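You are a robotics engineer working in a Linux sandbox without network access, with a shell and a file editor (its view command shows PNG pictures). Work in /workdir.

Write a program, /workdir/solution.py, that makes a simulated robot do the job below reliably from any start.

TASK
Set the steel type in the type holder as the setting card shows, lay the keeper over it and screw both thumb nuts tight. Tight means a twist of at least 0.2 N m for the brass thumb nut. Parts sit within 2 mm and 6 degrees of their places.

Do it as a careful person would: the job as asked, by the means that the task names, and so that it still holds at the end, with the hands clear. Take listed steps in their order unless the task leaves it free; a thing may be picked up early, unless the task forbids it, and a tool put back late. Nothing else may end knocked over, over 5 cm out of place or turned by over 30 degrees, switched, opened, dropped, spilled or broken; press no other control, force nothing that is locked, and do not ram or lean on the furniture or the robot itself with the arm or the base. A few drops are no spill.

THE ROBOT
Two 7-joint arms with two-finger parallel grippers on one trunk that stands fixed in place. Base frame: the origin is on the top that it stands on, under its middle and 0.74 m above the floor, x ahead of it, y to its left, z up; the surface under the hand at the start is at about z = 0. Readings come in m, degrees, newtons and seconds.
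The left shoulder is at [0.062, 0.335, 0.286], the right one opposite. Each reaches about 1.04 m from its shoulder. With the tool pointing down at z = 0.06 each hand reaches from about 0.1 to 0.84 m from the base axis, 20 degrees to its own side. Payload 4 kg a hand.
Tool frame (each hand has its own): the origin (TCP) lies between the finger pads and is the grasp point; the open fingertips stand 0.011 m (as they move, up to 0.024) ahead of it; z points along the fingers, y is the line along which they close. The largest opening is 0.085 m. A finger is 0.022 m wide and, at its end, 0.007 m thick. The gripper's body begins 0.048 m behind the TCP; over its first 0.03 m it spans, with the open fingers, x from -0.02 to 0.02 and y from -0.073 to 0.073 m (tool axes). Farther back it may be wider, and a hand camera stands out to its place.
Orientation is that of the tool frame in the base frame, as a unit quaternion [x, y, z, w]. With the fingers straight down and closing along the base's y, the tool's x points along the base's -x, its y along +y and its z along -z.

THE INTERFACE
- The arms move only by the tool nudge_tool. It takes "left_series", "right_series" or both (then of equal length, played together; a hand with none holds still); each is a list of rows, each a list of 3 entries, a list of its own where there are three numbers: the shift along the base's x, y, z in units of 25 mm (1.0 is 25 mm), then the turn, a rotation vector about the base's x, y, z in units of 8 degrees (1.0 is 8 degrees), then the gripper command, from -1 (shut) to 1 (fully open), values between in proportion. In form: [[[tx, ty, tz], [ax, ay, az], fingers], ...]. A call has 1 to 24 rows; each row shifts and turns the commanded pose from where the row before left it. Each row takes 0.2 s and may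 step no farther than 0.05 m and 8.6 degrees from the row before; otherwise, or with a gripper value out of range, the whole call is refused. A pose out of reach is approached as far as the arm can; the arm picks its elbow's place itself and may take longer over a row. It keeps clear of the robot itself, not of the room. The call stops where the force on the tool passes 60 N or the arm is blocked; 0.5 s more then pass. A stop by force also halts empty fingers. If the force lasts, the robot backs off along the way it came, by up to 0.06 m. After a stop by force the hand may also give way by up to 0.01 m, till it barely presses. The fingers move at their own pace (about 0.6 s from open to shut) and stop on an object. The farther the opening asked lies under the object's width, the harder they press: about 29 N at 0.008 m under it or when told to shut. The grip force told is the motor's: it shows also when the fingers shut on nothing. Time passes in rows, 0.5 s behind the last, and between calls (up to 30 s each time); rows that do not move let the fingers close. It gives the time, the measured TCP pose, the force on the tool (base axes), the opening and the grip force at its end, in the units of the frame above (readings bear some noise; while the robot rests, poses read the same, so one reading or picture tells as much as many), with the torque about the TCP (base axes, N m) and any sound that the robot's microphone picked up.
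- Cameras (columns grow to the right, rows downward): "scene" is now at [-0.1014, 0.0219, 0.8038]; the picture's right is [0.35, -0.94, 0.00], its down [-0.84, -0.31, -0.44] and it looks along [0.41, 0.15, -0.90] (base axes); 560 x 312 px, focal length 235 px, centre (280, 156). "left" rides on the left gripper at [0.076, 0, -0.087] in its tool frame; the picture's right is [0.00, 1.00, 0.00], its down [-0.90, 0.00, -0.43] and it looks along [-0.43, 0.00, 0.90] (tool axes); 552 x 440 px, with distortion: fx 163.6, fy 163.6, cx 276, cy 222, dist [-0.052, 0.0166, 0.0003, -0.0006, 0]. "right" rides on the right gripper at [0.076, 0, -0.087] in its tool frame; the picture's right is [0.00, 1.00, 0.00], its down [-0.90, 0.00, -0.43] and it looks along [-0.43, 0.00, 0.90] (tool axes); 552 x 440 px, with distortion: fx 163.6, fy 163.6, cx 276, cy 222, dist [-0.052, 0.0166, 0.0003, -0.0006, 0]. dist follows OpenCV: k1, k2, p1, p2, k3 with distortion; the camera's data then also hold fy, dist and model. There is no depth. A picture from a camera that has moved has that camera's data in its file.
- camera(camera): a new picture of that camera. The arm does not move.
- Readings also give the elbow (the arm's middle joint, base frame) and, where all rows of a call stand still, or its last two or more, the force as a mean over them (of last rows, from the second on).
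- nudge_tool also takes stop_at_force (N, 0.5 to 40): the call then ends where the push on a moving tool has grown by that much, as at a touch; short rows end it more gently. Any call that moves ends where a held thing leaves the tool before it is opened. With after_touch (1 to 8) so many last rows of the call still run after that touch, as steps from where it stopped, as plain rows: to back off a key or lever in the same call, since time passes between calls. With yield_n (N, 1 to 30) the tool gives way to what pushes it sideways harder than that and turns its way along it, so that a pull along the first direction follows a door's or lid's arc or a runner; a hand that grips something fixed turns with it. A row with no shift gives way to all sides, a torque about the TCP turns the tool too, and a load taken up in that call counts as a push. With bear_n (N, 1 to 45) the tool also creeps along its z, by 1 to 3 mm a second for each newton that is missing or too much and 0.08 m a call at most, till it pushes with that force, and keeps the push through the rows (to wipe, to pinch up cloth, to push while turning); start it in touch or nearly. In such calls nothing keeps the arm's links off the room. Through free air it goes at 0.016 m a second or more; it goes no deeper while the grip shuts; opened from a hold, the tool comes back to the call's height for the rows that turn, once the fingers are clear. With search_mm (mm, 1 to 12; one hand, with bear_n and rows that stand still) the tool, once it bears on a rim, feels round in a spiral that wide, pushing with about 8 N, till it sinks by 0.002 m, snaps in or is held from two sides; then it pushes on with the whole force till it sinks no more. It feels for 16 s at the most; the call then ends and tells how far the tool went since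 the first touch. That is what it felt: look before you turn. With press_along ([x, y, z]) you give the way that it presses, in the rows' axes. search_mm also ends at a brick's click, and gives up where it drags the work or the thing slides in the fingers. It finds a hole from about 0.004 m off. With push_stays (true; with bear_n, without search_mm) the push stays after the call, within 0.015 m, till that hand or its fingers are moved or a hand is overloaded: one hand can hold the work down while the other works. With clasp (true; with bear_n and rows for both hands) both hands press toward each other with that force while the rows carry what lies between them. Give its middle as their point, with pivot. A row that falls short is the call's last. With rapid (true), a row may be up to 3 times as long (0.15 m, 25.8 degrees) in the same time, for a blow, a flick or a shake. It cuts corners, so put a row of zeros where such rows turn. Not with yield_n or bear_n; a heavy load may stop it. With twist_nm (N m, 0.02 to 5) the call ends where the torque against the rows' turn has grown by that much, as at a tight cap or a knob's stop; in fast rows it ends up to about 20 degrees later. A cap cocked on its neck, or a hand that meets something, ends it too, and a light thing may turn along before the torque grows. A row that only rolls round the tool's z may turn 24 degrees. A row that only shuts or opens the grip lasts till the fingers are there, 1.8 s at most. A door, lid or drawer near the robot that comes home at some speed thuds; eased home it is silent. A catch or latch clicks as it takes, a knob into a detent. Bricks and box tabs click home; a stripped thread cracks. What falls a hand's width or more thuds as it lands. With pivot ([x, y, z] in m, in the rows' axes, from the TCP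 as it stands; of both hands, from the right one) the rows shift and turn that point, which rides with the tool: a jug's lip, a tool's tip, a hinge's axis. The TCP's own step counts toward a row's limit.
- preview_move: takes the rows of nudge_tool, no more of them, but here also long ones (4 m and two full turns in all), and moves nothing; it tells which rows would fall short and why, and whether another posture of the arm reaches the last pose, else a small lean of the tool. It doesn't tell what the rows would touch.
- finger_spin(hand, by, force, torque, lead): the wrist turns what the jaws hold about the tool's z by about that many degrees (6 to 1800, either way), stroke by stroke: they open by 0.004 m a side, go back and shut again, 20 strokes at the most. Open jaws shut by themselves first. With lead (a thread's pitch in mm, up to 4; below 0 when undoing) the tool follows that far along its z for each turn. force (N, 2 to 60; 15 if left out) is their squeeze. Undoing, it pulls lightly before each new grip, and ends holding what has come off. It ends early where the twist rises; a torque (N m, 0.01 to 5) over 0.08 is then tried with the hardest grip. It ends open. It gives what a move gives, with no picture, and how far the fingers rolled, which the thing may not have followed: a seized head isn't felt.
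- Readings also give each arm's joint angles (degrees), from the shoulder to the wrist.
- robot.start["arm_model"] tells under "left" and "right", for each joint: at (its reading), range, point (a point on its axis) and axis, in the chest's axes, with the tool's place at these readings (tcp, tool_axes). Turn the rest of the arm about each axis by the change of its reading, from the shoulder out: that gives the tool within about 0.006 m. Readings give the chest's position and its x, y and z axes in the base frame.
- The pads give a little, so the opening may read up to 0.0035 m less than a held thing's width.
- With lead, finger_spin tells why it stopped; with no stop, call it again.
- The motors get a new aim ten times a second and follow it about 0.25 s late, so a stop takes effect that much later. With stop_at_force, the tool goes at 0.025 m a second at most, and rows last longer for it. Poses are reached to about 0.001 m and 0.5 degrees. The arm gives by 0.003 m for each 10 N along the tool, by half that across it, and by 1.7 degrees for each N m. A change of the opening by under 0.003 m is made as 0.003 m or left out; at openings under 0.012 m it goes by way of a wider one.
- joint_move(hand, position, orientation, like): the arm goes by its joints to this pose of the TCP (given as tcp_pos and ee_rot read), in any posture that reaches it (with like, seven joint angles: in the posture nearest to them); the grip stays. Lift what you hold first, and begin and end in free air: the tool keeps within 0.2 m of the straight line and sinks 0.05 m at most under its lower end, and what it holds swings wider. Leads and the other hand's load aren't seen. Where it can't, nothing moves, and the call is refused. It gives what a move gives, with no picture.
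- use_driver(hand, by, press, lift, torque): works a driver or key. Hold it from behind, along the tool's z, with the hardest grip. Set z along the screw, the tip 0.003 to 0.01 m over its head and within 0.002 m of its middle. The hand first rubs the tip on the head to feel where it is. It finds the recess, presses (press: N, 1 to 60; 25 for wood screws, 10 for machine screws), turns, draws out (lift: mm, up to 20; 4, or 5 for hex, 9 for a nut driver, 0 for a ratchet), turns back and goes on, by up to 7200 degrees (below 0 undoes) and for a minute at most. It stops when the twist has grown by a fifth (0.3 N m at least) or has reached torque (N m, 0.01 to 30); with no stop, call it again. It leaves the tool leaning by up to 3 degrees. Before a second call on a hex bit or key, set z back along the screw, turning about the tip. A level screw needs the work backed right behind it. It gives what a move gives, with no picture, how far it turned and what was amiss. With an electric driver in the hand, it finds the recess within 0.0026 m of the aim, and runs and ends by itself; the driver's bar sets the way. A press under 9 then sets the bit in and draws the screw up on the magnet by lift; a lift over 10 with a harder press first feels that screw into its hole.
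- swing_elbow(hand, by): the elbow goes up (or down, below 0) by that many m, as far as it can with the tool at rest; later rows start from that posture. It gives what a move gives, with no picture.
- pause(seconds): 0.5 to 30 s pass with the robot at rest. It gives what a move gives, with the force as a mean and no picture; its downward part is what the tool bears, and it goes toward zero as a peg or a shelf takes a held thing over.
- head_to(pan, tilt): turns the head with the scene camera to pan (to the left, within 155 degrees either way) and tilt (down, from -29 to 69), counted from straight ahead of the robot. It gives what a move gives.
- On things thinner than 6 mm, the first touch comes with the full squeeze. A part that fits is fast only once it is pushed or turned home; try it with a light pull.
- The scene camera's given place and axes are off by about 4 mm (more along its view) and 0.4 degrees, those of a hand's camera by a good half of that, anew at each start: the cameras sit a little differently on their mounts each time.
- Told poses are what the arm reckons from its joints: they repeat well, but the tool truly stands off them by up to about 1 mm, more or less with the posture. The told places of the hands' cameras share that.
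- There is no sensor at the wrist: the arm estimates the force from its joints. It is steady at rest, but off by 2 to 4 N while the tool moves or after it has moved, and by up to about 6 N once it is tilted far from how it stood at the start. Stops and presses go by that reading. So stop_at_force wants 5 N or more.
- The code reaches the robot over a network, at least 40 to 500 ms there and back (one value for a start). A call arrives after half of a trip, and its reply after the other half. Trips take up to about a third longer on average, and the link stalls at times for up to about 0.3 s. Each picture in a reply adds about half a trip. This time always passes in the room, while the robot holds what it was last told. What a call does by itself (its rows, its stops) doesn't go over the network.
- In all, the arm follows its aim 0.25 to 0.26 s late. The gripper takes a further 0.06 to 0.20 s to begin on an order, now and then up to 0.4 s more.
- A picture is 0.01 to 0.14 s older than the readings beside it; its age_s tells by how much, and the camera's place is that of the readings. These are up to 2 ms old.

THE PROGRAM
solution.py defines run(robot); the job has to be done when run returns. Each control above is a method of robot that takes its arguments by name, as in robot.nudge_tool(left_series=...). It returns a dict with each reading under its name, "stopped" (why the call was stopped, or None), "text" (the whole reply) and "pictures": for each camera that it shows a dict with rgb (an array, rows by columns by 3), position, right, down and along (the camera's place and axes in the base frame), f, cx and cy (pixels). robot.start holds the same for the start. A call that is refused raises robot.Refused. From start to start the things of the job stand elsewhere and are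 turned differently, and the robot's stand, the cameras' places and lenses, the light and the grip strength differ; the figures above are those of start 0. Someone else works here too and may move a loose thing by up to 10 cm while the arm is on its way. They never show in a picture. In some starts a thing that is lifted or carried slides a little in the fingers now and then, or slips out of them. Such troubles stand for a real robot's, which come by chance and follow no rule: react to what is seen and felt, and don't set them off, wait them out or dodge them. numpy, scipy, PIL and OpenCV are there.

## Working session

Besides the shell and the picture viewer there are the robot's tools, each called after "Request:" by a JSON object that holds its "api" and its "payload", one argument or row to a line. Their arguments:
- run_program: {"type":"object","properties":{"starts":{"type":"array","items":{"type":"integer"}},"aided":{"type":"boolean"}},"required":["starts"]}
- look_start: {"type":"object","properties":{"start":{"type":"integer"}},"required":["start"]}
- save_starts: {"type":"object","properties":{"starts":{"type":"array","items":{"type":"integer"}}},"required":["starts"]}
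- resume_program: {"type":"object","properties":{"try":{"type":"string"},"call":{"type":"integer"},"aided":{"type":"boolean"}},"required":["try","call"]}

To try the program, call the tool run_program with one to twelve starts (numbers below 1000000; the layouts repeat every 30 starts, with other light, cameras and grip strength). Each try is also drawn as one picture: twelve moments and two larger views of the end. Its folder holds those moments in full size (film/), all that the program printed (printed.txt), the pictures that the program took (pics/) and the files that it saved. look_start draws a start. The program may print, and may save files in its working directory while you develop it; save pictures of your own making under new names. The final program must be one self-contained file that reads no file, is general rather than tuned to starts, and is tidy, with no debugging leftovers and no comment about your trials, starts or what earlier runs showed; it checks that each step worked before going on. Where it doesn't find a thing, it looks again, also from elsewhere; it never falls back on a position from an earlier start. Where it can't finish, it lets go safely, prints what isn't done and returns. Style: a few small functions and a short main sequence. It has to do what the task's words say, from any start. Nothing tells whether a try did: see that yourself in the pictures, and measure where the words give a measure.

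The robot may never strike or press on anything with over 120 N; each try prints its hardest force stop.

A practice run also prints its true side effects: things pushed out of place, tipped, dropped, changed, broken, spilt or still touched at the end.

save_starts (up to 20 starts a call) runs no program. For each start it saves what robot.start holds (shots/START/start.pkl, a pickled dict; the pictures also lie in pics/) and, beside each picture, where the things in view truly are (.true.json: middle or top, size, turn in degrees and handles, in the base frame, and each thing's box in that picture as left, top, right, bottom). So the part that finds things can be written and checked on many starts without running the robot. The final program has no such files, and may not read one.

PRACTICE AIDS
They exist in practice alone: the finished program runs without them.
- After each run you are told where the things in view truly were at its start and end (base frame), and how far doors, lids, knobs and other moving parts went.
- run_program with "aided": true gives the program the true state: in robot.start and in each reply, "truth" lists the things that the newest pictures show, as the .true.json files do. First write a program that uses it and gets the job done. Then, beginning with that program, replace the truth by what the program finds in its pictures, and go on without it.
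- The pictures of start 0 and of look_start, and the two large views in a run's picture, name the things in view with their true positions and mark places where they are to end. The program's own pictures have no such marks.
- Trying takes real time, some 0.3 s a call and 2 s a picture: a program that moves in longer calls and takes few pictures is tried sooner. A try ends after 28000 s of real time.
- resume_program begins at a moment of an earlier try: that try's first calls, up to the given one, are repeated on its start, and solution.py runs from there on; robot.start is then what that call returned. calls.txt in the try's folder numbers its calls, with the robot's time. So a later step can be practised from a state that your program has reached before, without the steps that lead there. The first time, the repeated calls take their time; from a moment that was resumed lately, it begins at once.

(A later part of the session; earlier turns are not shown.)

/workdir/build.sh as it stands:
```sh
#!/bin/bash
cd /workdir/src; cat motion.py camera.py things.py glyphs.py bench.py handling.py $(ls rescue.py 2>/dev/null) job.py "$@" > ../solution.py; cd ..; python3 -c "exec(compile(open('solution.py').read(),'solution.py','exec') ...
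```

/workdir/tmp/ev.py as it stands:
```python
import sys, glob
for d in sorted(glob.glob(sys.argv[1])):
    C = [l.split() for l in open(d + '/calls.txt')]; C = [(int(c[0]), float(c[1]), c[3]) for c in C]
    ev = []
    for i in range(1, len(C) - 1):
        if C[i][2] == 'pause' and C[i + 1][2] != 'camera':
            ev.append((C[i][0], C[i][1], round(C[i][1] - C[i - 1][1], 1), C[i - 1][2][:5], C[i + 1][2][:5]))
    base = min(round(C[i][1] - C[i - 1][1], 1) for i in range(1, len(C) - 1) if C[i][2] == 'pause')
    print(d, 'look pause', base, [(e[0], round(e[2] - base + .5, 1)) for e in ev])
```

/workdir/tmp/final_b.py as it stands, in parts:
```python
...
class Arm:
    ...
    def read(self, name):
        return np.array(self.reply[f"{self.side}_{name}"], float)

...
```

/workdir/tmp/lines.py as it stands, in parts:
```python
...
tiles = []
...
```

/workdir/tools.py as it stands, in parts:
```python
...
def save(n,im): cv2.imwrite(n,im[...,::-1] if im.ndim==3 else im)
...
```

```bash
cd /workdir && ./build.sh && awk 'length>120{print FILENAME": "FNR}' solution.py; cat tmp/lines.py; sed -i 's/runs\/0[0-9][0-9]_/runs\/069_/' tmp/lines.py; ./py tmp/lines.py; ls -t tmp/*.png | head -2
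```

```text
1779 solution.py
import sys, glob, json, re, numpy as np, cv2
src = open('/workdir/tmp/final_a.py').read(); g = {}; exec(src, g)
ends = {210:(.241,.232,-92),211:(.245,-.17,-90),212:(.245,.129,-90),213:(.196,-.22,-90),214:(.245,.13,-90),215:(.243,.129,-89),216:(.195,.13,-90),217:(.242,.127,-88),218:(.244,.13,-91),219:(.194,.129,-90),220:(.246,.128,-90),221:(.245,.231,-90)}
tiles = []
for s, (x, y, yaw) in ends.items():
    best = None
    for j in sorted(glob.glob(f'runs/046_start{s}/pics/*.json'), key=lambda p: int(p.split('/')[-1].split('_')[0]))[-14:]:
        d = json.load(open(j)); im = cv2.imread(j[:-5] + '.png')
        cam = dict(cx=d['cx'], cy=d['cy'], f=d.get('f', d.get('fx')), fy=d['fy'], dist=d['dist'], rgb=im)
        T = g['frame'](d['position'], np.array([d[k] for k in ('right', 'down', 'along')]).T)
        P = g['place_points'](g['flat_frame'](x, y, .046, yaw), g['lattice'](.26, .05, .0004))
        q = g['place_points'](np.linalg.inv(T), P); px = g['to_pixels'](cam, *np.moveaxis(q, -1, 0))
        mid = px[40:85, 120:530]
        vis = g['in_picture'](cam, mid, .03).mean(); res = np.linalg.norm(np.diff(mid, axis=0), axis=-1).min() * np.linalg.norm(np.diff(mid, axis=1), axis=-1).min()
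        sc = vis ** 8 * res
        if best is None or sc > best[0]: best = sc, cv2.remap(im, px.astype(np.float32), None, cv2.INTER_CUBIC), j
    t = best[1]; cv2.putText(t, f"{s} {best[2].split('/')[-1][:-5]}", (2, 14), 0, .5, (0, 255, 255)); tiles.append(t)
cv2.imwrite('tmp/lines.png', np.vstack([np.hstack(tiles[i:i + 2]) for i in range(0, 12, 2)]))
tmp/m405.png
tmp/b4.pngTraceback (most recent call last):
  File "/workdir/tmp/lines.py", line 17, in <module>
    t = best[1]; cv2.putText(t, f"{s} {best[2].split('/')[-1][:-5]}", (2, 14), 0, .5, (0, 255, 255)); tiles.append(t)
        ~~~~^^^
TypeError: 'NoneType' object is not subscriptable
```

```bash
cd /workdir && python3 - <<'EOF'
s=open('tmp/lines.py').read()
import re
s=re.sub(r"ends = \{.*\}\n","RUN = sys.argv[1]; ends = eval(sys.argv[2])\n",s)
s=s.replace("runs/069_start{s}","runs/{RUN}_start{s}")
s=s.replace("cv2.imwrite(","tiles += [tiles[0] * 0] * (len(tiles) % 2)\ncv2.imwrite(").replace("range(0, 12, 2)","range(0, len(tiles), 2)")
open('tmp/lines.py','w').write(s)
EOF
./py tmp/lines.py 069 "{400:(.244,.129,-90),401:(.244,.229,-90),402:(.245,.127,-91),403:(.245,-.171,-91),404:(.244,.13,-91),406:(.246,.129,-90),407:(.245,.131,-91),408:(.245,.23,-90),409:(.246,.129,-90),410:(.294,.18,-91),411:(.245,.23,-90)}"
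```

```text
(no output)
```

View /workdir/tmp/lines.png

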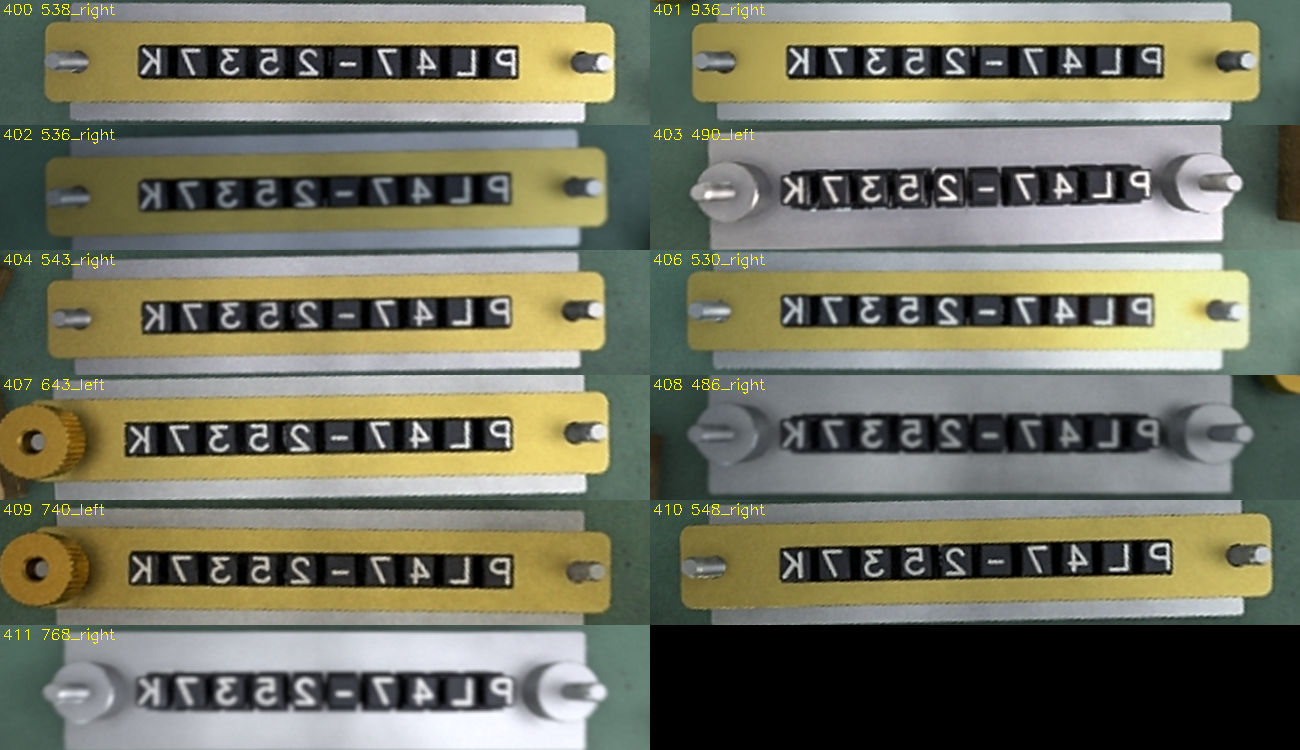

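Request:
{"api": "run_program", "payload": {
  "starts": [405,412,413,414,415,416,417,418,419,420,421,422]
}}

```text
start 405: the program ran to its end; ended at 2324 s after 875 calls; force stops 0; side effects: none; picture: runs/070_start405/film.png
truly, at the start (base frame, m): figure seven type middle [0.186, 0.412, 0.025], turned -104.0 degrees; dash type middle [0.171, 0.35, 0.025], turned -104.0 degrees; letter k type middle [0.163, 0.319, 0.025], turned -104.0 degrees; figure two type middle [0.24, 0.382, 0.025], turned -104.0 degrees; letter p type middle [0.225, 0.32, 0.025], turned -104.0 degrees; figure three type middle [0.118, -0.142, 0.025], turned -81.0 degrees; figure five type middle [0.123, -0.174, 0.025], turned -81.0 degrees; letter l type middle [0.128, -0.205, 0.025], turned -81.0 degrees; figure seven type middle [0.174, -0.116, 0.025], turned -81.0 degrees; figure four type middle [0.185, -0.18, 0.025], turned -81.0 degrees; type keeper middle [0.276, 0.125, 0.02], turned -86.0 degrees; brass thumb nut middle [0.325, 0.357, 0.008], turned -116.0 degrees; brass thumb nut middle [0.334, -0.082, 0.008], turned -125.0 degrees; setting card middle [0.486, 0.325, 0.133], turned -86.0 degrees; type holder leaflet middle [0.528, -0.124, 0.133], turned -86.0 degrees; keeper rest middle [0.276, 0.125, 0.009], turned -86.0 degrees
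truly, at the end (base frame, m): figure seven type middle [0.195, 0.188, 0.027], turned -91.0 degrees; dash type middle [0.194, 0.123, 0.027], turned -91.0 degrees; letter k type middle [0.195, 0.204, 0.027], turned -91.0 degrees; figure two type middle [0.194, 0.139, 0.027], turned -91.0 degrees; letter p type middle [0.193, 0.06, 0.027], turned -91.0 degrees; figure three type middle [0.195, 0.171, 0.027], turned -91.0 degrees; figure five type middle [0.194, 0.155, 0.027], turned -91.0 degrees; letter l type middle [0.193, 0.075, 0.027], turned -91.0 degrees; figure seven type middle [0.194, 0.108, 0.027], turned -91.0 degrees; figure four type middle [0.193, 0.091, 0.027], turned -91.0 degrees; type keeper middle [0.194, 0.131, 0.039], turned -91.0 degrees; brass thumb nut middle [0.192, 0.025, 0.049], turned 175.0 degrees; brass thumb nut middle [0.196, 0.237, 0.049], turned -9.0 degrees; outer plate middle [0.162, -0.807, 0.02], turned -90.0 degrees; push-on clip middle [0.217, -0.807, 0.019], turned -90.0 degrees; outer plate middle [0.272, -0.807, 0.02], turned -90.0 degrees
A thumb nut is drawn as tight as the fingers can, but the twist reading does not confirm 0.25 N m.

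start 412: the program ran to its end; ended at 1987 s after 664 calls; force stops 0; side effects: none; picture: runs/070_start412/film.png
truly, at the start (base frame, m): figure seven type middle [0.141, 0.078, 0.025], turned -60.0 degrees; dash type middle [0.173, 0.022, 0.025], turned -60.0 degrees; letter k type middle [0.189, -0.005, 0.025], turned -60.0 degrees; figure two type middle [0.201, 0.094, 0.025], turned -60.0 degrees; letter p type middle [0.233, 0.039, 0.025], turned -60.0 degrees; figure three type middle [0.218, -0.445, 0.025], turned -56.0 degrees; figure five type middle [0.236, -0.472, 0.025], turned -56.0 degrees; letter l type middle [0.253, -0.498, 0.025], turned -56.0 degrees; figure seven type middle [0.258, -0.398, 0.025], turned -56.0 degrees; figure four type middle [0.294, -0.452, 0.025], turned -56.0 degrees; type keeper middle [0.379, -0.172, 0.02], turned -108.0 degrees; brass thumb nut middle [0.38, 0.035, 0.008], turned -108.0 degrees; brass thumb nut middle [0.413, -0.348, 0.008], turned -107.0 degrees; type holder leaflet middle [0.565, -0.497, 0.133], turned -93.0 degrees; setting card middle [0.588, -0.014, 0.133], turned -94.0 degrees; figure one type middle [0.217, 0.066, 0.025], turned -60.0 degrees
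truly, at the end (base frame, m): figure seven type middle [0.244, -0.194, 0.027], turned -91.0 degrees; dash type middle [0.244, -0.178, 0.027], turned -91.0 degrees; letter k type middle [0.245, -0.098, 0.027], turned -91.0 degrees; figure two type middle [0.244, -0.162, 0.027], turned -91.0 degrees; letter p type middle [0.244, -0.242, 0.027], turned -90.0 degrees; figure three type middle [0.245, -0.13, 0.027], turned -91.0 degrees; figure five type middle [0.245, -0.146, 0.027], turned -91.0 degrees; letter l type middle [0.244, -0.226, 0.027], turned -90.0 degrees; figure seven type middle [0.245, -0.114, 0.027], turned -91.0 degrees; figure four type middle [0.244, -0.21, 0.027], turned -90.0 degrees; type keeper middle [0.244, -0.17, 0.039], turned -91.0 degrees; brass thumb nut middle [0.243, -0.276, 0.049], turned -82.0 degrees; brass thumb nut middle [0.245, -0.064, 0.049], turned -36.0 degrees; letter r type middle [0.2, -0.419, 0.025], turned -56.0 degrees; type block middle [0.251, -0.442, 0.008], turned -56.0 degrees; letter f type middle [0.276, -0.425, 0.025], turned -56.0 degrees

start 413: the program ran to its end; ended at 1890 s after 626 calls; force stops 0; side effects: none; picture: runs/070_start413/film.png
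truly, at the start (base frame, m): figure seven type middle [0.23, 0.452, 0.025], turned -92.0 degrees; dash type middle [0.228, 0.388, 0.025], turned -92.0 degrees; letter k type middle [0.227, 0.356, 0.025], turned -92.0 degrees; figure two type middle [0.289, 0.434, 0.025], turned -92.0 degrees; letter p type middle [0.287, 0.37, 0.025], turned -92.0 degrees; figure three type middle [0.103, -0.028, 0.025], turned -94.0 degrees; figure five type middle [0.101, -0.06, 0.025], turned -94.0 degrees; letter l type middle [0.098, -0.092, 0.025], turned -94.0 degrees; figure seven type middle [0.164, -0.017, 0.025], turned -94.0 degrees; figure four type middle [0.159, -0.081, 0.025], turned -94.0 degrees; type keeper middle [0.333, 0.121, 0.02], turned -99.0 degrees; brass thumb nut middle [0.363, 0.327, 0.008], turned -84.0 degrees; brass thumb nut middle [0.251, -0.058, 0.008], turned -70.0 degrees; keeper rest middle [0.333, 0.121, 0.009], turned -99.0 degrees; type holder middle [0.245, 0.13, 0.027], turned -90.0 degrees; figure one type middle [0.288, 0.402, 0.025], turned -92.0 degrees
truly, at the end (base frame, m): figure seven type middle [0.244, 0.105, 0.027], turned -90.0 degrees; dash type middle [0.244, 0.121, 0.027], turned -91.0 degrees; letter k type middle [0.245, 0.2, 0.027], turned -91.0 degrees; figure two type middle [0.244, 0.137, 0.027], turned -91.0 degrees; letter p type middle [0.243, 0.057, 0.027], turned -91.0 degrees; figure three type middle [0.245, 0.169, 0.027], turned -91.0 degrees; figure five type middle [0.244, 0.153, 0.027], turned -92.0 degrees; letter l type middle [0.243, 0.073, 0.027], turned -91.0 degrees; figure seven type middle [0.245, 0.185, 0.027], turned -91.0 degrees; figure four type middle [0.244, 0.088, 0.027], turned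 -91.0 degrees; type keeper middle [0.244, 0.128, 0.039], turned -91.0 degrees; brass thumb nut middle [0.243, 0.022, 0.049], turned -98.0 degrees; brass thumb nut middle [0.246, 0.234, 0.049], turned -44.0 degrees; outer plate middle [0.212, -0.807, 0.02], turned -90.0 degrees; push-on clip middle [0.267, -0.807, 0.019], turned -90.0 degrees; outer plate middle [0.322, -0.807, 0.02], turned -90.0 degrees
A thumb nut is drawn as tight as the fingers can, but the twist reading does not confirm 0.25 N m.
A thumb nut is drawn as tight as the fingers can, but the twist reading does not confirm 0.25 N m.

start 414: the program ran to its end; ended at 2673 s after 1042 calls; force stops 0; side effects: none; picture: runs/070_start414/film.png
truly, at the start (base frame, m): letter k type middle [0.158, 0.389, 0.025], turned -120.0 degrees; figure two type middle [0.25, 0.429, 0.025], turned -120.0 degrees; letter p type middle [0.218, 0.374, 0.025], turned -120.0 degrees; figure three type middle [0.198, -0.138, 0.025], turned -102.0 degrees; figure five type middle [0.191, -0.169, 0.025], turned -102.0 degrees; letter l type middle [0.184, -0.201, 0.025], turned -102.0 degrees; figure seven type middle [0.26, -0.135, 0.025], turned -102.0 degrees; figure four type middle [0.246, -0.198, 0.025], turned -102.0 degrees; type keeper middle [0.305, 0.146, 0.02], turned -86.0 degrees; brass thumb nut middle [0.309, 0.302, 0.008], turned -96.0 degrees; brass thumb nut middle [0.322, -0.051, 0.008], turned -62.0 degrees; type holder leaflet middle [0.493, -0.231, 0.133], turned -87.0 degrees; letter r type middle [0.204, -0.107, 0.025], turned -102.0 degrees; letter f type middle [0.253, -0.166, 0.025], turned -102.0 degrees; keeper rest middle [0.305, 0.146, 0.009], turned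 -86.0 degrees; setting card middle [0.494, 0.256, 0.133], turned -100.0 degrees
truly, at the end (base frame, m): figure seven type middle [0.197, 0.122, 0.027], turned -93.0 degrees; dash type middle [0.197, 0.138, 0.027], turned -91.0 degrees; letter k type middle [0.158, 0.389, 0.025], turned -120.0 degrees; figure two type middle [0.198, 0.154, 0.027], turned -91.0 degrees; letter p type middle [0.196, 0.074, 0.027], turned -91.0 degrees; figure three type middle [0.198, 0.186, 0.027], turned -91.0 degrees; figure five type middle [0.198, 0.17, 0.027], turned -91.0 degrees; letter l type middle [0.197, 0.09, 0.027], turned -91.0 degrees; figure seven type middle [0.199, 0.202, 0.027], turned -90.0 degrees; figure four type middle [0.197, 0.106, 0.027], turned -91.0 degrees; type keeper middle [0.197, 0.13, 0.039], turned -91.0 degrees; brass thumb nut middle [0.199, 0.236, 0.049], turned -2.0 degrees; brass thumb nut middle [0.195, 0.024, 0.049], turned -45.0 degrees; outer plate middle [0.162, -0.807, 0.02], turned -90.0 degrees; push-on clip middle [0.217, -0.807, 0.019], turned -90.0 degrees; outer plate middle [0.272, -0.807, 0.02], turned -90.0 degrees
A thumb nut is drawn as tight as the fingers can, but the twist reading does not confirm 0.25 N m.
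A thumb nut is drawn as tight as the fingers can, but the twist reading does not confirm 0.25 N m.

start 415: the program ran to its end; ended at 1773 s after 613 calls; force stops 0; side effects: none; picture: runs/070_start415/film.png
truly, at the start (base frame, m): figure seven type middle [0.196, 0.482, 0.025], turned -88.0 degrees; dash type middle [0.198, 0.418, 0.025], turned -88.0 degrees; letter k type middle [0.199, 0.386, 0.025], turned -88.0 degrees; figure two type middle [0.256, 0.468, 0.025], turned -88.0 degrees; letter p type middle [0.258, 0.404, 0.025], turned -88.0 degrees; figure three type middle [0.187, -0.09, 0.025], turned -62.0 degrees; figure five type middle [0.202, -0.118, 0.025], turned -62.0 degrees; letter l type middle [0.217, -0.146, 0.025], turned -62.0 degrees; figure seven type middle [0.232, -0.047, 0.025], turned -62.0 degrees; figure four type middle [0.262, -0.104, 0.025], turned -62.0 degrees; type keeper middle [0.397, 0.207, 0.02], turned -90.0 degrees; brass thumb nut middle [0.316, 0.439, 0.008], turned -97.0 degrees; brass thumb nut middle [0.386, 0.003, 0.008], turned -92.0 degrees; setting card middle [0.561, 0.383, 0.133], turned -92.0 degrees; type holder middle [0.295, 0.18, 0.027], turned -90.0 degrees; letter f type middle [0.247, -0.075, 0.025], turned -62.0 degrees
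truly, at the end (base frame, m): figure seven type middle [0.295, 0.236, 0.027], turned -91.0 degrees; dash type middle [0.295, 0.172, 0.027], turned -91.0 degrees; letter k type middle [0.296, 0.252, 0.027], turned -90.0 degrees; figure two type middle [0.294, 0.188, 0.027], turned -91.0 degrees; letter p type middle [0.294, 0.108, 0.027], turned -91.0 degrees; figure three type middle [0.295, 0.22, 0.027], turned -92.0 degrees; figure five type middle [0.295, 0.204, 0.027], turned -91.0 degrees; letter l type middle [0.294, 0.124, 0.027], turned -91.0 degrees; figure seven type middle [0.294, 0.156, 0.027], turned -91.0 degrees; figure four type middle [0.294, 0.14, 0.027], turned -91.0 degrees; type keeper middle [0.295, 0.179, 0.039], turned -91.0 degrees; brass thumb nut middle [0.293, 0.074, 0.049], turned -114.0 degrees; brass thumb nut middle [0.296, 0.286, 0.049], turned -89.0 degrees; outer plate middle [0.262, -0.757, 0.02], turned -90.0 degrees; push-on clip middle [0.317, -0.757, 0.019], turned -90.0 degrees; inner plate middle [0.262, -0.863, 0.02], turned -90.0 degrees

start 416: the program ran to its end; ended at 1895 s after 640 calls; force stops 0; side effects: none; picture: runs/070_start416/film.png
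truly, at the start (base frame, m): figure seven type middle [0.154, 0.431, 0.025], turned -77.0 degrees; dash type middle [0.168, 0.369, 0.025], turned -77.0 degrees; letter k type middle [0.175, 0.337, 0.025], turned -77.0 degrees; figure two type middle [0.216, 0.429, 0.025], turned -77.0 degrees; letter p type middle [0.23, 0.367, 0.025], turned -77.0 degrees; figure three type middle [0.139, -0.103, 0.025], turned -62.0 degrees; figure five type middle [0.154, -0.131, 0.025], turned -62.0 degrees; letter l type middle [0.17, -0.159, 0.025], turned -62.0 degrees; figure seven type middle [0.184, -0.06, 0.025], turned -62.0 degrees; figure four type middle [0.215, -0.116, 0.025], turned -62.0 degrees; type keeper middle [0.262, 0.176, 0.02], turned -90.0 degrees; brass thumb nut middle [0.302, 0.347, 0.008], turned -98.0 degrees; brass thumb nut middle [0.35, -0.066, 0.008], turned -63.0 degrees; setting card middle [0.496, 0.373, 0.133], turned -75.0 degrees; figure one type middle [0.223, 0.398, 0.025], turned -77.0 degrees; keeper rest middle [0.262, 0.176, 0.009], turned -90.0 degrees
truly, at the end (base frame, m): figure seven type middle [0.195, 0.106, 0.027], turned -90.0 degrees; dash type middle [0.195, 0.122, 0.027], turned -91.0 degrees; letter k type middle [0.195, 0.202, 0.027], turned -91.0 degrees; figure two type middle [0.195, 0.138, 0.027], turned -90.0 degrees; letter p type middle [0.195, 0.058, 0.027], turned -90.0 degrees; figure three type middle [0.195, 0.17, 0.027], turned -90.0 degrees; figure five type middle [0.195, 0.154, 0.027], turned -90.0 degrees; letter l type middle [0.194, 0.074, 0.027], turned -90.0 degrees; figure seven type middle [0.195, 0.186, 0.027], turned -91.0 degrees; figure four type middle [0.195, 0.09, 0.027], turned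 -90.0 degrees; type keeper middle [0.195, 0.129, 0.039], turned -91.0 degrees; brass thumb nut middle [0.194, 0.024, 0.049], turned -104.0 degrees; brass thumb nut middle [0.195, 0.236, 0.049], turned -7.0 degrees; outer plate middle [0.162, -0.807, 0.02], turned -90.0 degrees; push-on clip middle [0.217, -0.807, 0.019], turned -90.0 degrees; outer plate middle [0.272, -0.807, 0.02], turned -90.0 degrees

start 417: the program ran to its end; ended at 2040 s after 755 calls; force stops 0; side effects: none; picture: runs/070_start417/film.png
truly, at the start (base frame, m): figure seven type middle [0.184, 0.405, 0.025], turned -100.0 degrees; dash type middle [0.172, 0.342, 0.025], turned -100.0 degrees; letter k type middle [0.166, 0.31, 0.025], turned -100.0 degrees; figure two type middle [0.24, 0.378, 0.025], turned -100.0 degrees; letter p type middle [0.228, 0.315, 0.025], turned -100.0 degrees; figure five type middle [0.111, -0.047, 0.025], turned -77.0 degrees; letter l type middle [0.118, -0.078, 0.025], turned -77.0 degrees; figure seven type middle [0.158, 0.013, 0.025], turned -77.0 degrees; figure four type middle [0.173, -0.049, 0.025], turned -77.0 degrees; type keeper middle [0.323, 0.137, 0.02], turned -90.0 degrees; brass thumb nut middle [0.347, 0.317, 0.008], turned -64.0 degrees; brass thumb nut middle [0.244, -0.131, 0.008], turned -118.0 degrees; keeper rest middle [0.323, 0.137, 0.009], turned -90.0 degrees; type holder middle [0.245, 0.13, 0.027], turned -90.0 degrees; setting card middle [0.525, 0.295, 0.133], turned -95.0 degrees; letter f type middle [0.166, -0.018, 0.025], turned -77.0 degrees
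truly, at the end (base frame, m): figure seven type middle [0.245, 0.186, 0.027], turned -91.0 degrees; dash type middle [0.244, 0.122, 0.027], turned -91.0 degrees; letter k type middle [0.245, 0.202, 0.027], turned -91.0 degrees; figure two type middle [0.245, 0.138, 0.027], turned -91.0 degrees; letter p type middle [0.244, 0.058, 0.027], turned -90.0 degrees; figure three type middle [0.245, 0.17, 0.027], turned -91.0 degrees; figure five type middle [0.245, 0.154, 0.027], turned -91.0 degrees; letter l type middle [0.244, 0.074, 0.027], turned -91.0 degrees; figure seven type middle [0.244, 0.106, 0.027], turned -91.0 degrees; figure four type middle [0.244, 0.09, 0.027], turned -90.0 degrees; type keeper middle [0.245, 0.13, 0.039], turned -91.0 degrees; brass thumb nut middle [0.246, 0.236, 0.049], turned -142.0 degrees; brass thumb nut middle [0.243, 0.024, 0.049], turned -134.0 degrees; outer plate middle [0.212, -0.807, 0.02], turned -90.0 degrees; push-on clip middle [0.267, -0.807, 0.019], turned -90.0 degrees; outer plate middle [0.322, -0.807, 0.02], turned -90.0 degrees
A thumb nut is drawn as tight as the fingers can, but the twist reading does not confirm 0.25 N m.

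start 418: the program ran to its end; ended at 1753 s after 610 calls; force stops 0; side effects: none; picture: runs/070_start418/film.png
truly, at the start (base frame, m): figure seven type middle [0.181, 0.435, 0.025], turned -76.0 degrees; dash type middle [0.196, 0.373, 0.025], turned -76.0 degrees; letter k type middle [0.204, 0.342, 0.025], turned -76.0 degrees; figure two type middle [0.243, 0.434, 0.025], turned -76.0 degrees; letter p type middle [0.258, 0.372, 0.025], turned -76.0 degrees; figure three type middle [0.174, -0.056, 0.025], turned -71.0 degrees; figure five type middle [0.184, -0.086, 0.025], turned -71.0 degrees; letter l type middle [0.194, -0.116, 0.025], turned -71.0 degrees; figure seven type middle [0.225, -0.021, 0.025], turned -71.0 degrees; figure four type middle [0.246, -0.082, 0.025], turned -71.0 degrees; type keeper middle [0.395, 0.171, 0.02], turned -91.0 degrees; brass thumb nut middle [0.35, 0.401, 0.008], turned -106.0 degrees; brass thumb nut middle [0.327, -0.005, 0.008], turned -116.0 degrees; keeper rest middle [0.395, 0.171, 0.009], turned -91.0 degrees; letter f type middle [0.236, -0.052, 0.025], turned -71.0 degrees; type holder middle [0.295, 0.18, 0.027], turned -90.0 degrees
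truly, at the end (base frame, m): figure seven type middle [0.295, 0.236, 0.027], turned -91.0 degrees; dash type middle [0.294, 0.172, 0.027], turned -91.0 degrees; letter k type middle [0.296, 0.252, 0.027], turned -90.0 degrees; figure two type middle [0.295, 0.188, 0.027], turned -91.0 degrees; letter p type middle [0.294, 0.108, 0.027], turned -91.0 degrees; figure three type middle [0.295, 0.22, 0.027], turned -91.0 degrees; figure five type middle [0.295, 0.204, 0.027], turned -91.0 degrees; letter l type middle [0.294, 0.124, 0.027], turned -91.0 degrees; figure seven type middle [0.294, 0.156, 0.027], turned -91.0 degrees; figure four type middle [0.294, 0.14, 0.027], turned -91.0 degrees; type keeper middle [0.294, 0.18, 0.039], turned -91.0 degrees; brass thumb nut middle [0.293, 0.074, 0.049], turned -22.0 degrees; brass thumb nut middle [0.296, 0.286, 0.049], turned -111.0 degrees; outer plate middle [0.262, -0.757, 0.02], turned -90.0 degrees; push-on clip middle [0.317, -0.757, 0.019], turned -90.0 degrees; inner plate middle [0.262, -0.863, 0.02], turned -90.0 degrees

start 419: the program ran to its end; ended at 1753 s after 617 calls; force stops 0; side effects: none; picture: runs/070_start419/film.png
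truly, at the start (base frame, m): figure seven type middle [0.183, 0.479, 0.025], turned -109.0 degrees; dash type middle [0.162, 0.418, 0.025], turned -109.0 degrees; letter k type middle [0.151, 0.388, 0.025], turned -109.0 degrees; figure two type middle [0.234, 0.444, 0.025], turned -109.0 degrees; letter p type middle [0.213, 0.384, 0.025], turned -109.0 degrees; figure three type middle [0.198, -0.026, 0.025], turned -129.0 degrees; figure five type middle [0.178, -0.051, 0.025], turned -129.0 degrees; letter l type middle [0.158, -0.076, 0.025], turned -129.0 degrees; figure seven type middle [0.255, -0.051, 0.025], turned -129.0 degrees; figure four type middle [0.215, -0.101, 0.025], turned -129.0 degrees; type keeper middle [0.4, 0.208, 0.02], turned -90.0 degrees; brass thumb nut middle [0.382, 0.377, 0.008], turned -107.0 degrees; brass thumb nut middle [0.416, -0.02, 0.008], turned -116.0 degrees; setting card middle [0.626, 0.378, 0.133], turned -89.0 degrees; type holder leaflet middle [0.555, -0.07, 0.133], turned -91.0 degrees; letter r type middle [0.218, -0.001, 0.025], turned -129.0 degrees
truly, at the end (base frame, m): figure seven type middle [0.295, 0.154, 0.027], turned -91.0 degrees; dash type middle [0.295, 0.171, 0.027], turned -91.0 degrees; letter k type middle [0.296, 0.251, 0.027], turned -91.0 degrees; figure two type middle [0.295, 0.187, 0.027], turned -91.0 degrees; letter p type middle [0.295, 0.107, 0.027], turned -90.0 degrees; figure three type middle [0.296, 0.219, 0.027], turned -91.0 degrees; figure five type middle [0.296, 0.203, 0.027], turned -91.0 degrees; letter l type middle [0.295, 0.123, 0.027], turned -91.0 degrees; figure seven type middle [0.296, 0.235, 0.027], turned -92.0 degrees; figure four type middle [0.295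, 0.139, 0.027], turned -92.0 degrees; type keeper middle [0.295, 0.179, 0.039], turned -90.0 degrees; brass thumb nut middle [0.294, 0.073, 0.049], turned 155.0 degrees; brass thumb nut middle [0.296, 0.285, 0.049], turned -107.0 degrees; outer plate middle [0.262, -0.757, 0.02], turned -90.0 degrees; push-on clip middle [0.317, -0.757, 0.019], turned -90.0 degrees; inner plate middle [0.262, -0.863, 0.02], turned -90.0 degrees
A thumb nut is drawn as tight as the fingers can, but the twist reading does not confirm 0.25 N m.

start 420: the program ran to its end; ended at 1781 s after 615 calls; force stops 0; side effects: none; picture: runs/070_start420/film.png
truly, at the start (base frame, m): figure seven type middle [0.204, 0.548, 0.025], turned -74.0 degrees; dash type middle [0.221, 0.487, 0.025], turned -74.0 degrees; letter k type middle [0.23, 0.456, 0.025], turned -74.0 degrees; figure two type middle [0.266, 0.55, 0.025], turned -74.0 degrees; letter p type middle [0.284, 0.488, 0.025], turned -74.0 degrees; figure three type middle [0.185, -0.018, 0.025], turned -110.0 degrees; figure five type middle [0.174, -0.048, 0.025], turned -110.0 degrees; letter l type middle [0.163, -0.078, 0.025], turned -110.0 degrees; figure seven type middle [0.247, -0.023, 0.025], turned -110.0 degrees; figure four type middle [0.225, -0.083, 0.025], turned -110.0 degrees; type keeper middle [0.347, 0.233, 0.02], turned -76.0 degrees; brass thumb nut middle [0.304, 0.391, 0.008], turned -78.0 degrees; brass thumb nut middle [0.345, 0.034, 0.008], turned -97.0 degrees; setting card middle [0.552, 0.366, 0.133], turned -80.0 degrees; letter f type middle [0.236, -0.053, 0.025], turned -110.0 degrees; letter r type middle [0.196, 0.012, 0.025], turned -110.0 degrees
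truly, at the end (base frame, m): figure seven type middle [0.244, 0.206, 0.027], turned -91.0 degrees; dash type middle [0.244, 0.222, 0.027], turned -91.0 degrees; figure two type middle [0.244, 0.238, 0.027], turned -91.0 degrees; letter p type middle [0.244, 0.158, 0.027], turned -91.0 degrees; figure five type middle [0.245, 0.254, 0.027], turned -91.0 degrees; letter l type middle [0.244, 0.174, 0.027], turned -91.0 degrees; figure four type middle [0.244, 0.19, 0.027], turned -91.0 degrees; type keeper middle [0.245, 0.23, 0.039], turned -91.0 degrees; brass thumb nut middle [0.243, 0.124, 0.049], turned 12.0 degrees; brass thumb nut middle [0.246, 0.336, 0.049], turned -30.0 degrees; outer plate middle [0.212, -0.707, 0.02], turned -90.0 degrees; inner plate middle [0.212, -0.813, 0.02], turned -90.0 degrees; push-on clip middle [0.267, -0.707, 0.019], turned -90.0 degrees; inner plate middle [0.267, -0.813, 0.02], turned -90.0 degrees; plate board middle [0.295, -0.76, 0.011], turned -90.0 degrees; outer plate middle [0.322, -0.707, 0.02], turned -90.0 degrees
A thumb nut is drawn as tight as the fingers can, but the twist reading does not confirm 0.25 N m.
A thumb nut is drawn as tight as the fingers can, but the twist reading does not confirm 0.25 N m.

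start 421: the program ran to its end; ended at 1994 s after 649 calls; force stops 0; side effects: none; picture: runs/070_start421/film.png
truly, at the start (base frame, m): figure seven type middle [0.218, 0.098, 0.025], turned -91.0 degrees; dash type middle [0.217, 0.034, 0.025], turned -91.0 degrees; letter k type middle [0.216, 0.002, 0.025], turned -91.0 degrees; figure two type middle [0.278, 0.081, 0.025], turned -91.0 degrees; letter p type middle [0.277, 0.017, 0.025], turned -91.0 degrees; figure three type middle [0.211, -0.366, 0.025], turned -102.0 degrees; figure five type middle [0.205, -0.397, 0.025], turned -102.0 degrees; letter l type middle [0.199, -0.429, 0.025], turned -102.0 degrees; figure seven type middle [0.273, -0.362, 0.025], turned -102.0 degrees; figure four type middle [0.261, -0.425, 0.025], turned -102.0 degrees; type keeper middle [0.375, -0.177, 0.02], turned -112.0 degrees; brass thumb nut middle [0.374, 0.056, 0.008], turned -82.0 degrees; brass thumb nut middle [0.338, -0.343, 0.008], turned -100.0 degrees; type holder leaflet middle [0.536, -0.543, 0.133], turned -78.0 degrees; setting card middle [0.567, -0.058, 0.133], turned -94.0 degrees; keeper rest middle [0.375, -0.177, 0.009], turned -112.0 degrees
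truly, at the end (base frame, m): figure seven type middle [0.246, -0.115, 0.027], turned -91.0 degrees; dash type middle [0.245, -0.179, 0.027], turned -90.0 degrees; letter k type middle [0.246, -0.099, 0.027], turned -92.0 degrees; figure two type middle [0.246, -0.163, 0.027], turned -90.0 degrees; letter p type middle [0.245, -0.243, 0.027], turned -90.0 degrees; figure three type middle [0.246, -0.131, 0.027], turned -90.0 degrees; figure five type middle [0.245, -0.147, 0.027], turned -90.0 degrees; letter l type middle [0.245, -0.227, 0.027], turned -90.0 degrees; figure seven type middle [0.245, -0.195, 0.027], turned -90.0 degrees; figure four type middle [0.245, -0.211, 0.027], turned -89.0 degrees; type keeper middle [0.245, -0.17, 0.039], turned -91.0 degrees; brass thumb nut middle [0.245, -0.277, 0.049], turned -55.0 degrees; brass thumb nut middle [0.246, -0.065, 0.049], turned -11.0 degrees
A thumb nut is drawn as tight as the fingers can, but the twist reading does not confirm 0.25 N m.

start 422: the program ran to its end; ended at 1821 s after 609 calls; force stops 0; side effects: none; picture: runs/070_start422/film.png
truly, at the start (base frame, m): figure seven type middle [0.215, 0.46, 0.025], turned -113.0 degrees; dash type middle [0.19, 0.401, 0.025], turned -113.0 degrees; letter k type middle [0.178, 0.371, 0.025], turned -113.0 degrees; figure two type middle [0.264, 0.422, 0.025], turned -113.0 degrees; letter p type middle [0.239, 0.363, 0.025], turned -113.0 degrees; figure three type middle [0.198, -0.088, 0.025], turned -104.0 degrees; figure five type middle [0.19, -0.119, 0.025], turned -104.0 degrees; letter l type middle [0.182, -0.15, 0.025], turned -104.0 degrees; figure seven type middle [0.26, -0.087, 0.025], turned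 -104.0 degrees; figure four type middle [0.244, -0.149, 0.025], turned -104.0 degrees; type keeper middle [0.341, 0.125, 0.02], turned -95.0 degrees; brass thumb nut middle [0.361, 0.332, 0.008], turned -70.0 degrees; brass thumb nut middle [0.359, -0.089, 0.008], turned -86.0 degrees; keeper rest middle [0.341, 0.125, 0.009], turned -95.0 degrees; letter f type middle [0.252, -0.118, 0.025], turned -104.0 degrees; letter r type middle [0.205, -0.057, 0.025], turned -104.0 degrees
truly, at the end (base frame, m): figure seven type middle [0.244, 0.106, 0.027], turned -92.0 degrees; dash type middle [0.245, 0.122, 0.027], turned -91.0 degrees; letter k type middle [0.246, 0.202, 0.027], turned -91.0 degrees; figure two type middle [0.245, 0.137, 0.027], turned -91.0 degrees; letter p type middle [0.243, 0.058, 0.027], turned -91.0 degrees; figure three type middle [0.245, 0.17, 0.027], turned -91.0 degrees; figure five type middle [0.245, 0.154, 0.027], turned -91.0 degrees; letter l type middle [0.243, 0.074, 0.027], turned -91.0 degrees; figure seven type middle [0.246, 0.186, 0.027], turned -91.0 degrees; figure four type middle [0.244, 0.09, 0.027], turned -90.0 degrees; type keeper middle [0.245, 0.129, 0.039], turned -91.0 degrees; brass thumb nut middle [0.242, 0.024, 0.049], turned -97.0 degrees; brass thumb nut middle [0.247, 0.236, 0.049], turned -72.0 degrees; outer plate middle [0.212, -0.807, 0.02], turned -90.0 degrees; push-on clip middle [0.267, -0.807, 0.019], turned -90.0 degrees; outer plate middle [0.322, -0.807, 0.02], turned -90.0 degrees
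```

```bash
cd /workdir && cp solution.py tmp/final_c.py && cp -r src src_v10 && python3 tmp/ev.py 'runs/070_start*' | cut -c1-220; ./py tmp/lines.py 070 "{405:(.194,.131,-91),412:(.244,-.17,-91),413:(.244,.128,-91),414:(.197,.13,-91),415:(.295,.179,-91),416:(.195,.129,-91),417:(.245,.13,-91),418:(.294,.18,-91),419:(.295,.179,-90),420:(.245,.23,-91),421:(.245,-.17,-91),422:(.245,.129,-91)}"; ./py - <<'EOF'
import glob
from PIL import Image, ImageDraw
f=sorted(glob.glob('runs/070_start414/pics/*.png'),key=lambda p:int(p.split('/')[-1].split('_')[0]))
sel=f[3:19]
W=Image.new('RGB',(4*440,4*350))
for i,p in enumerate(sel):
    im=Image.open(p).convert('RGB').resize((440,350)); ImageDraw.Draw(im).text((4,4),p.split('/')[-1],fill='yellow')
    W.paste(im,(i%4*440,i//4*350))
W.save('tmp/m414.png')
EOF
```

```text
runs/070_start405 look pause 1.2 [(381, 1.1), (461, 1.0), (845, 1.6), (872, 1.1)]
runs/070_start412 look pause 1.3 [(182, 1.1), (660, 1.1)]
runs/070_start413 look pause 1.2 [(622, 1.0)]
runs/070_start414 look pause 1.2 [(216, 1.1), (305, 1.1), (558, 1.2), (1038, 1.0)]
runs/070_start415 look pause 1.0 [(610, 1.1)]
runs/070_start416 look pause 1.1 [(636, 1.0)]
runs/070_start417 look pause 1.0 [(500, 1.2), (751, 1.0)]
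runs/070_start418 look pause 1.0 [(606, 1.1)]
runs/070_start419 look pause 1.0 [(525, 1.6), (614, 1.1)]
runs/070_start420 look pause 1.0 [(611, 1.1)]
runs/070_start421 look pause 1.3 [(409, 1.0), (645, 1.0)]
runs/070_start422 look pause 1.0 [(605, 1.1)]
```

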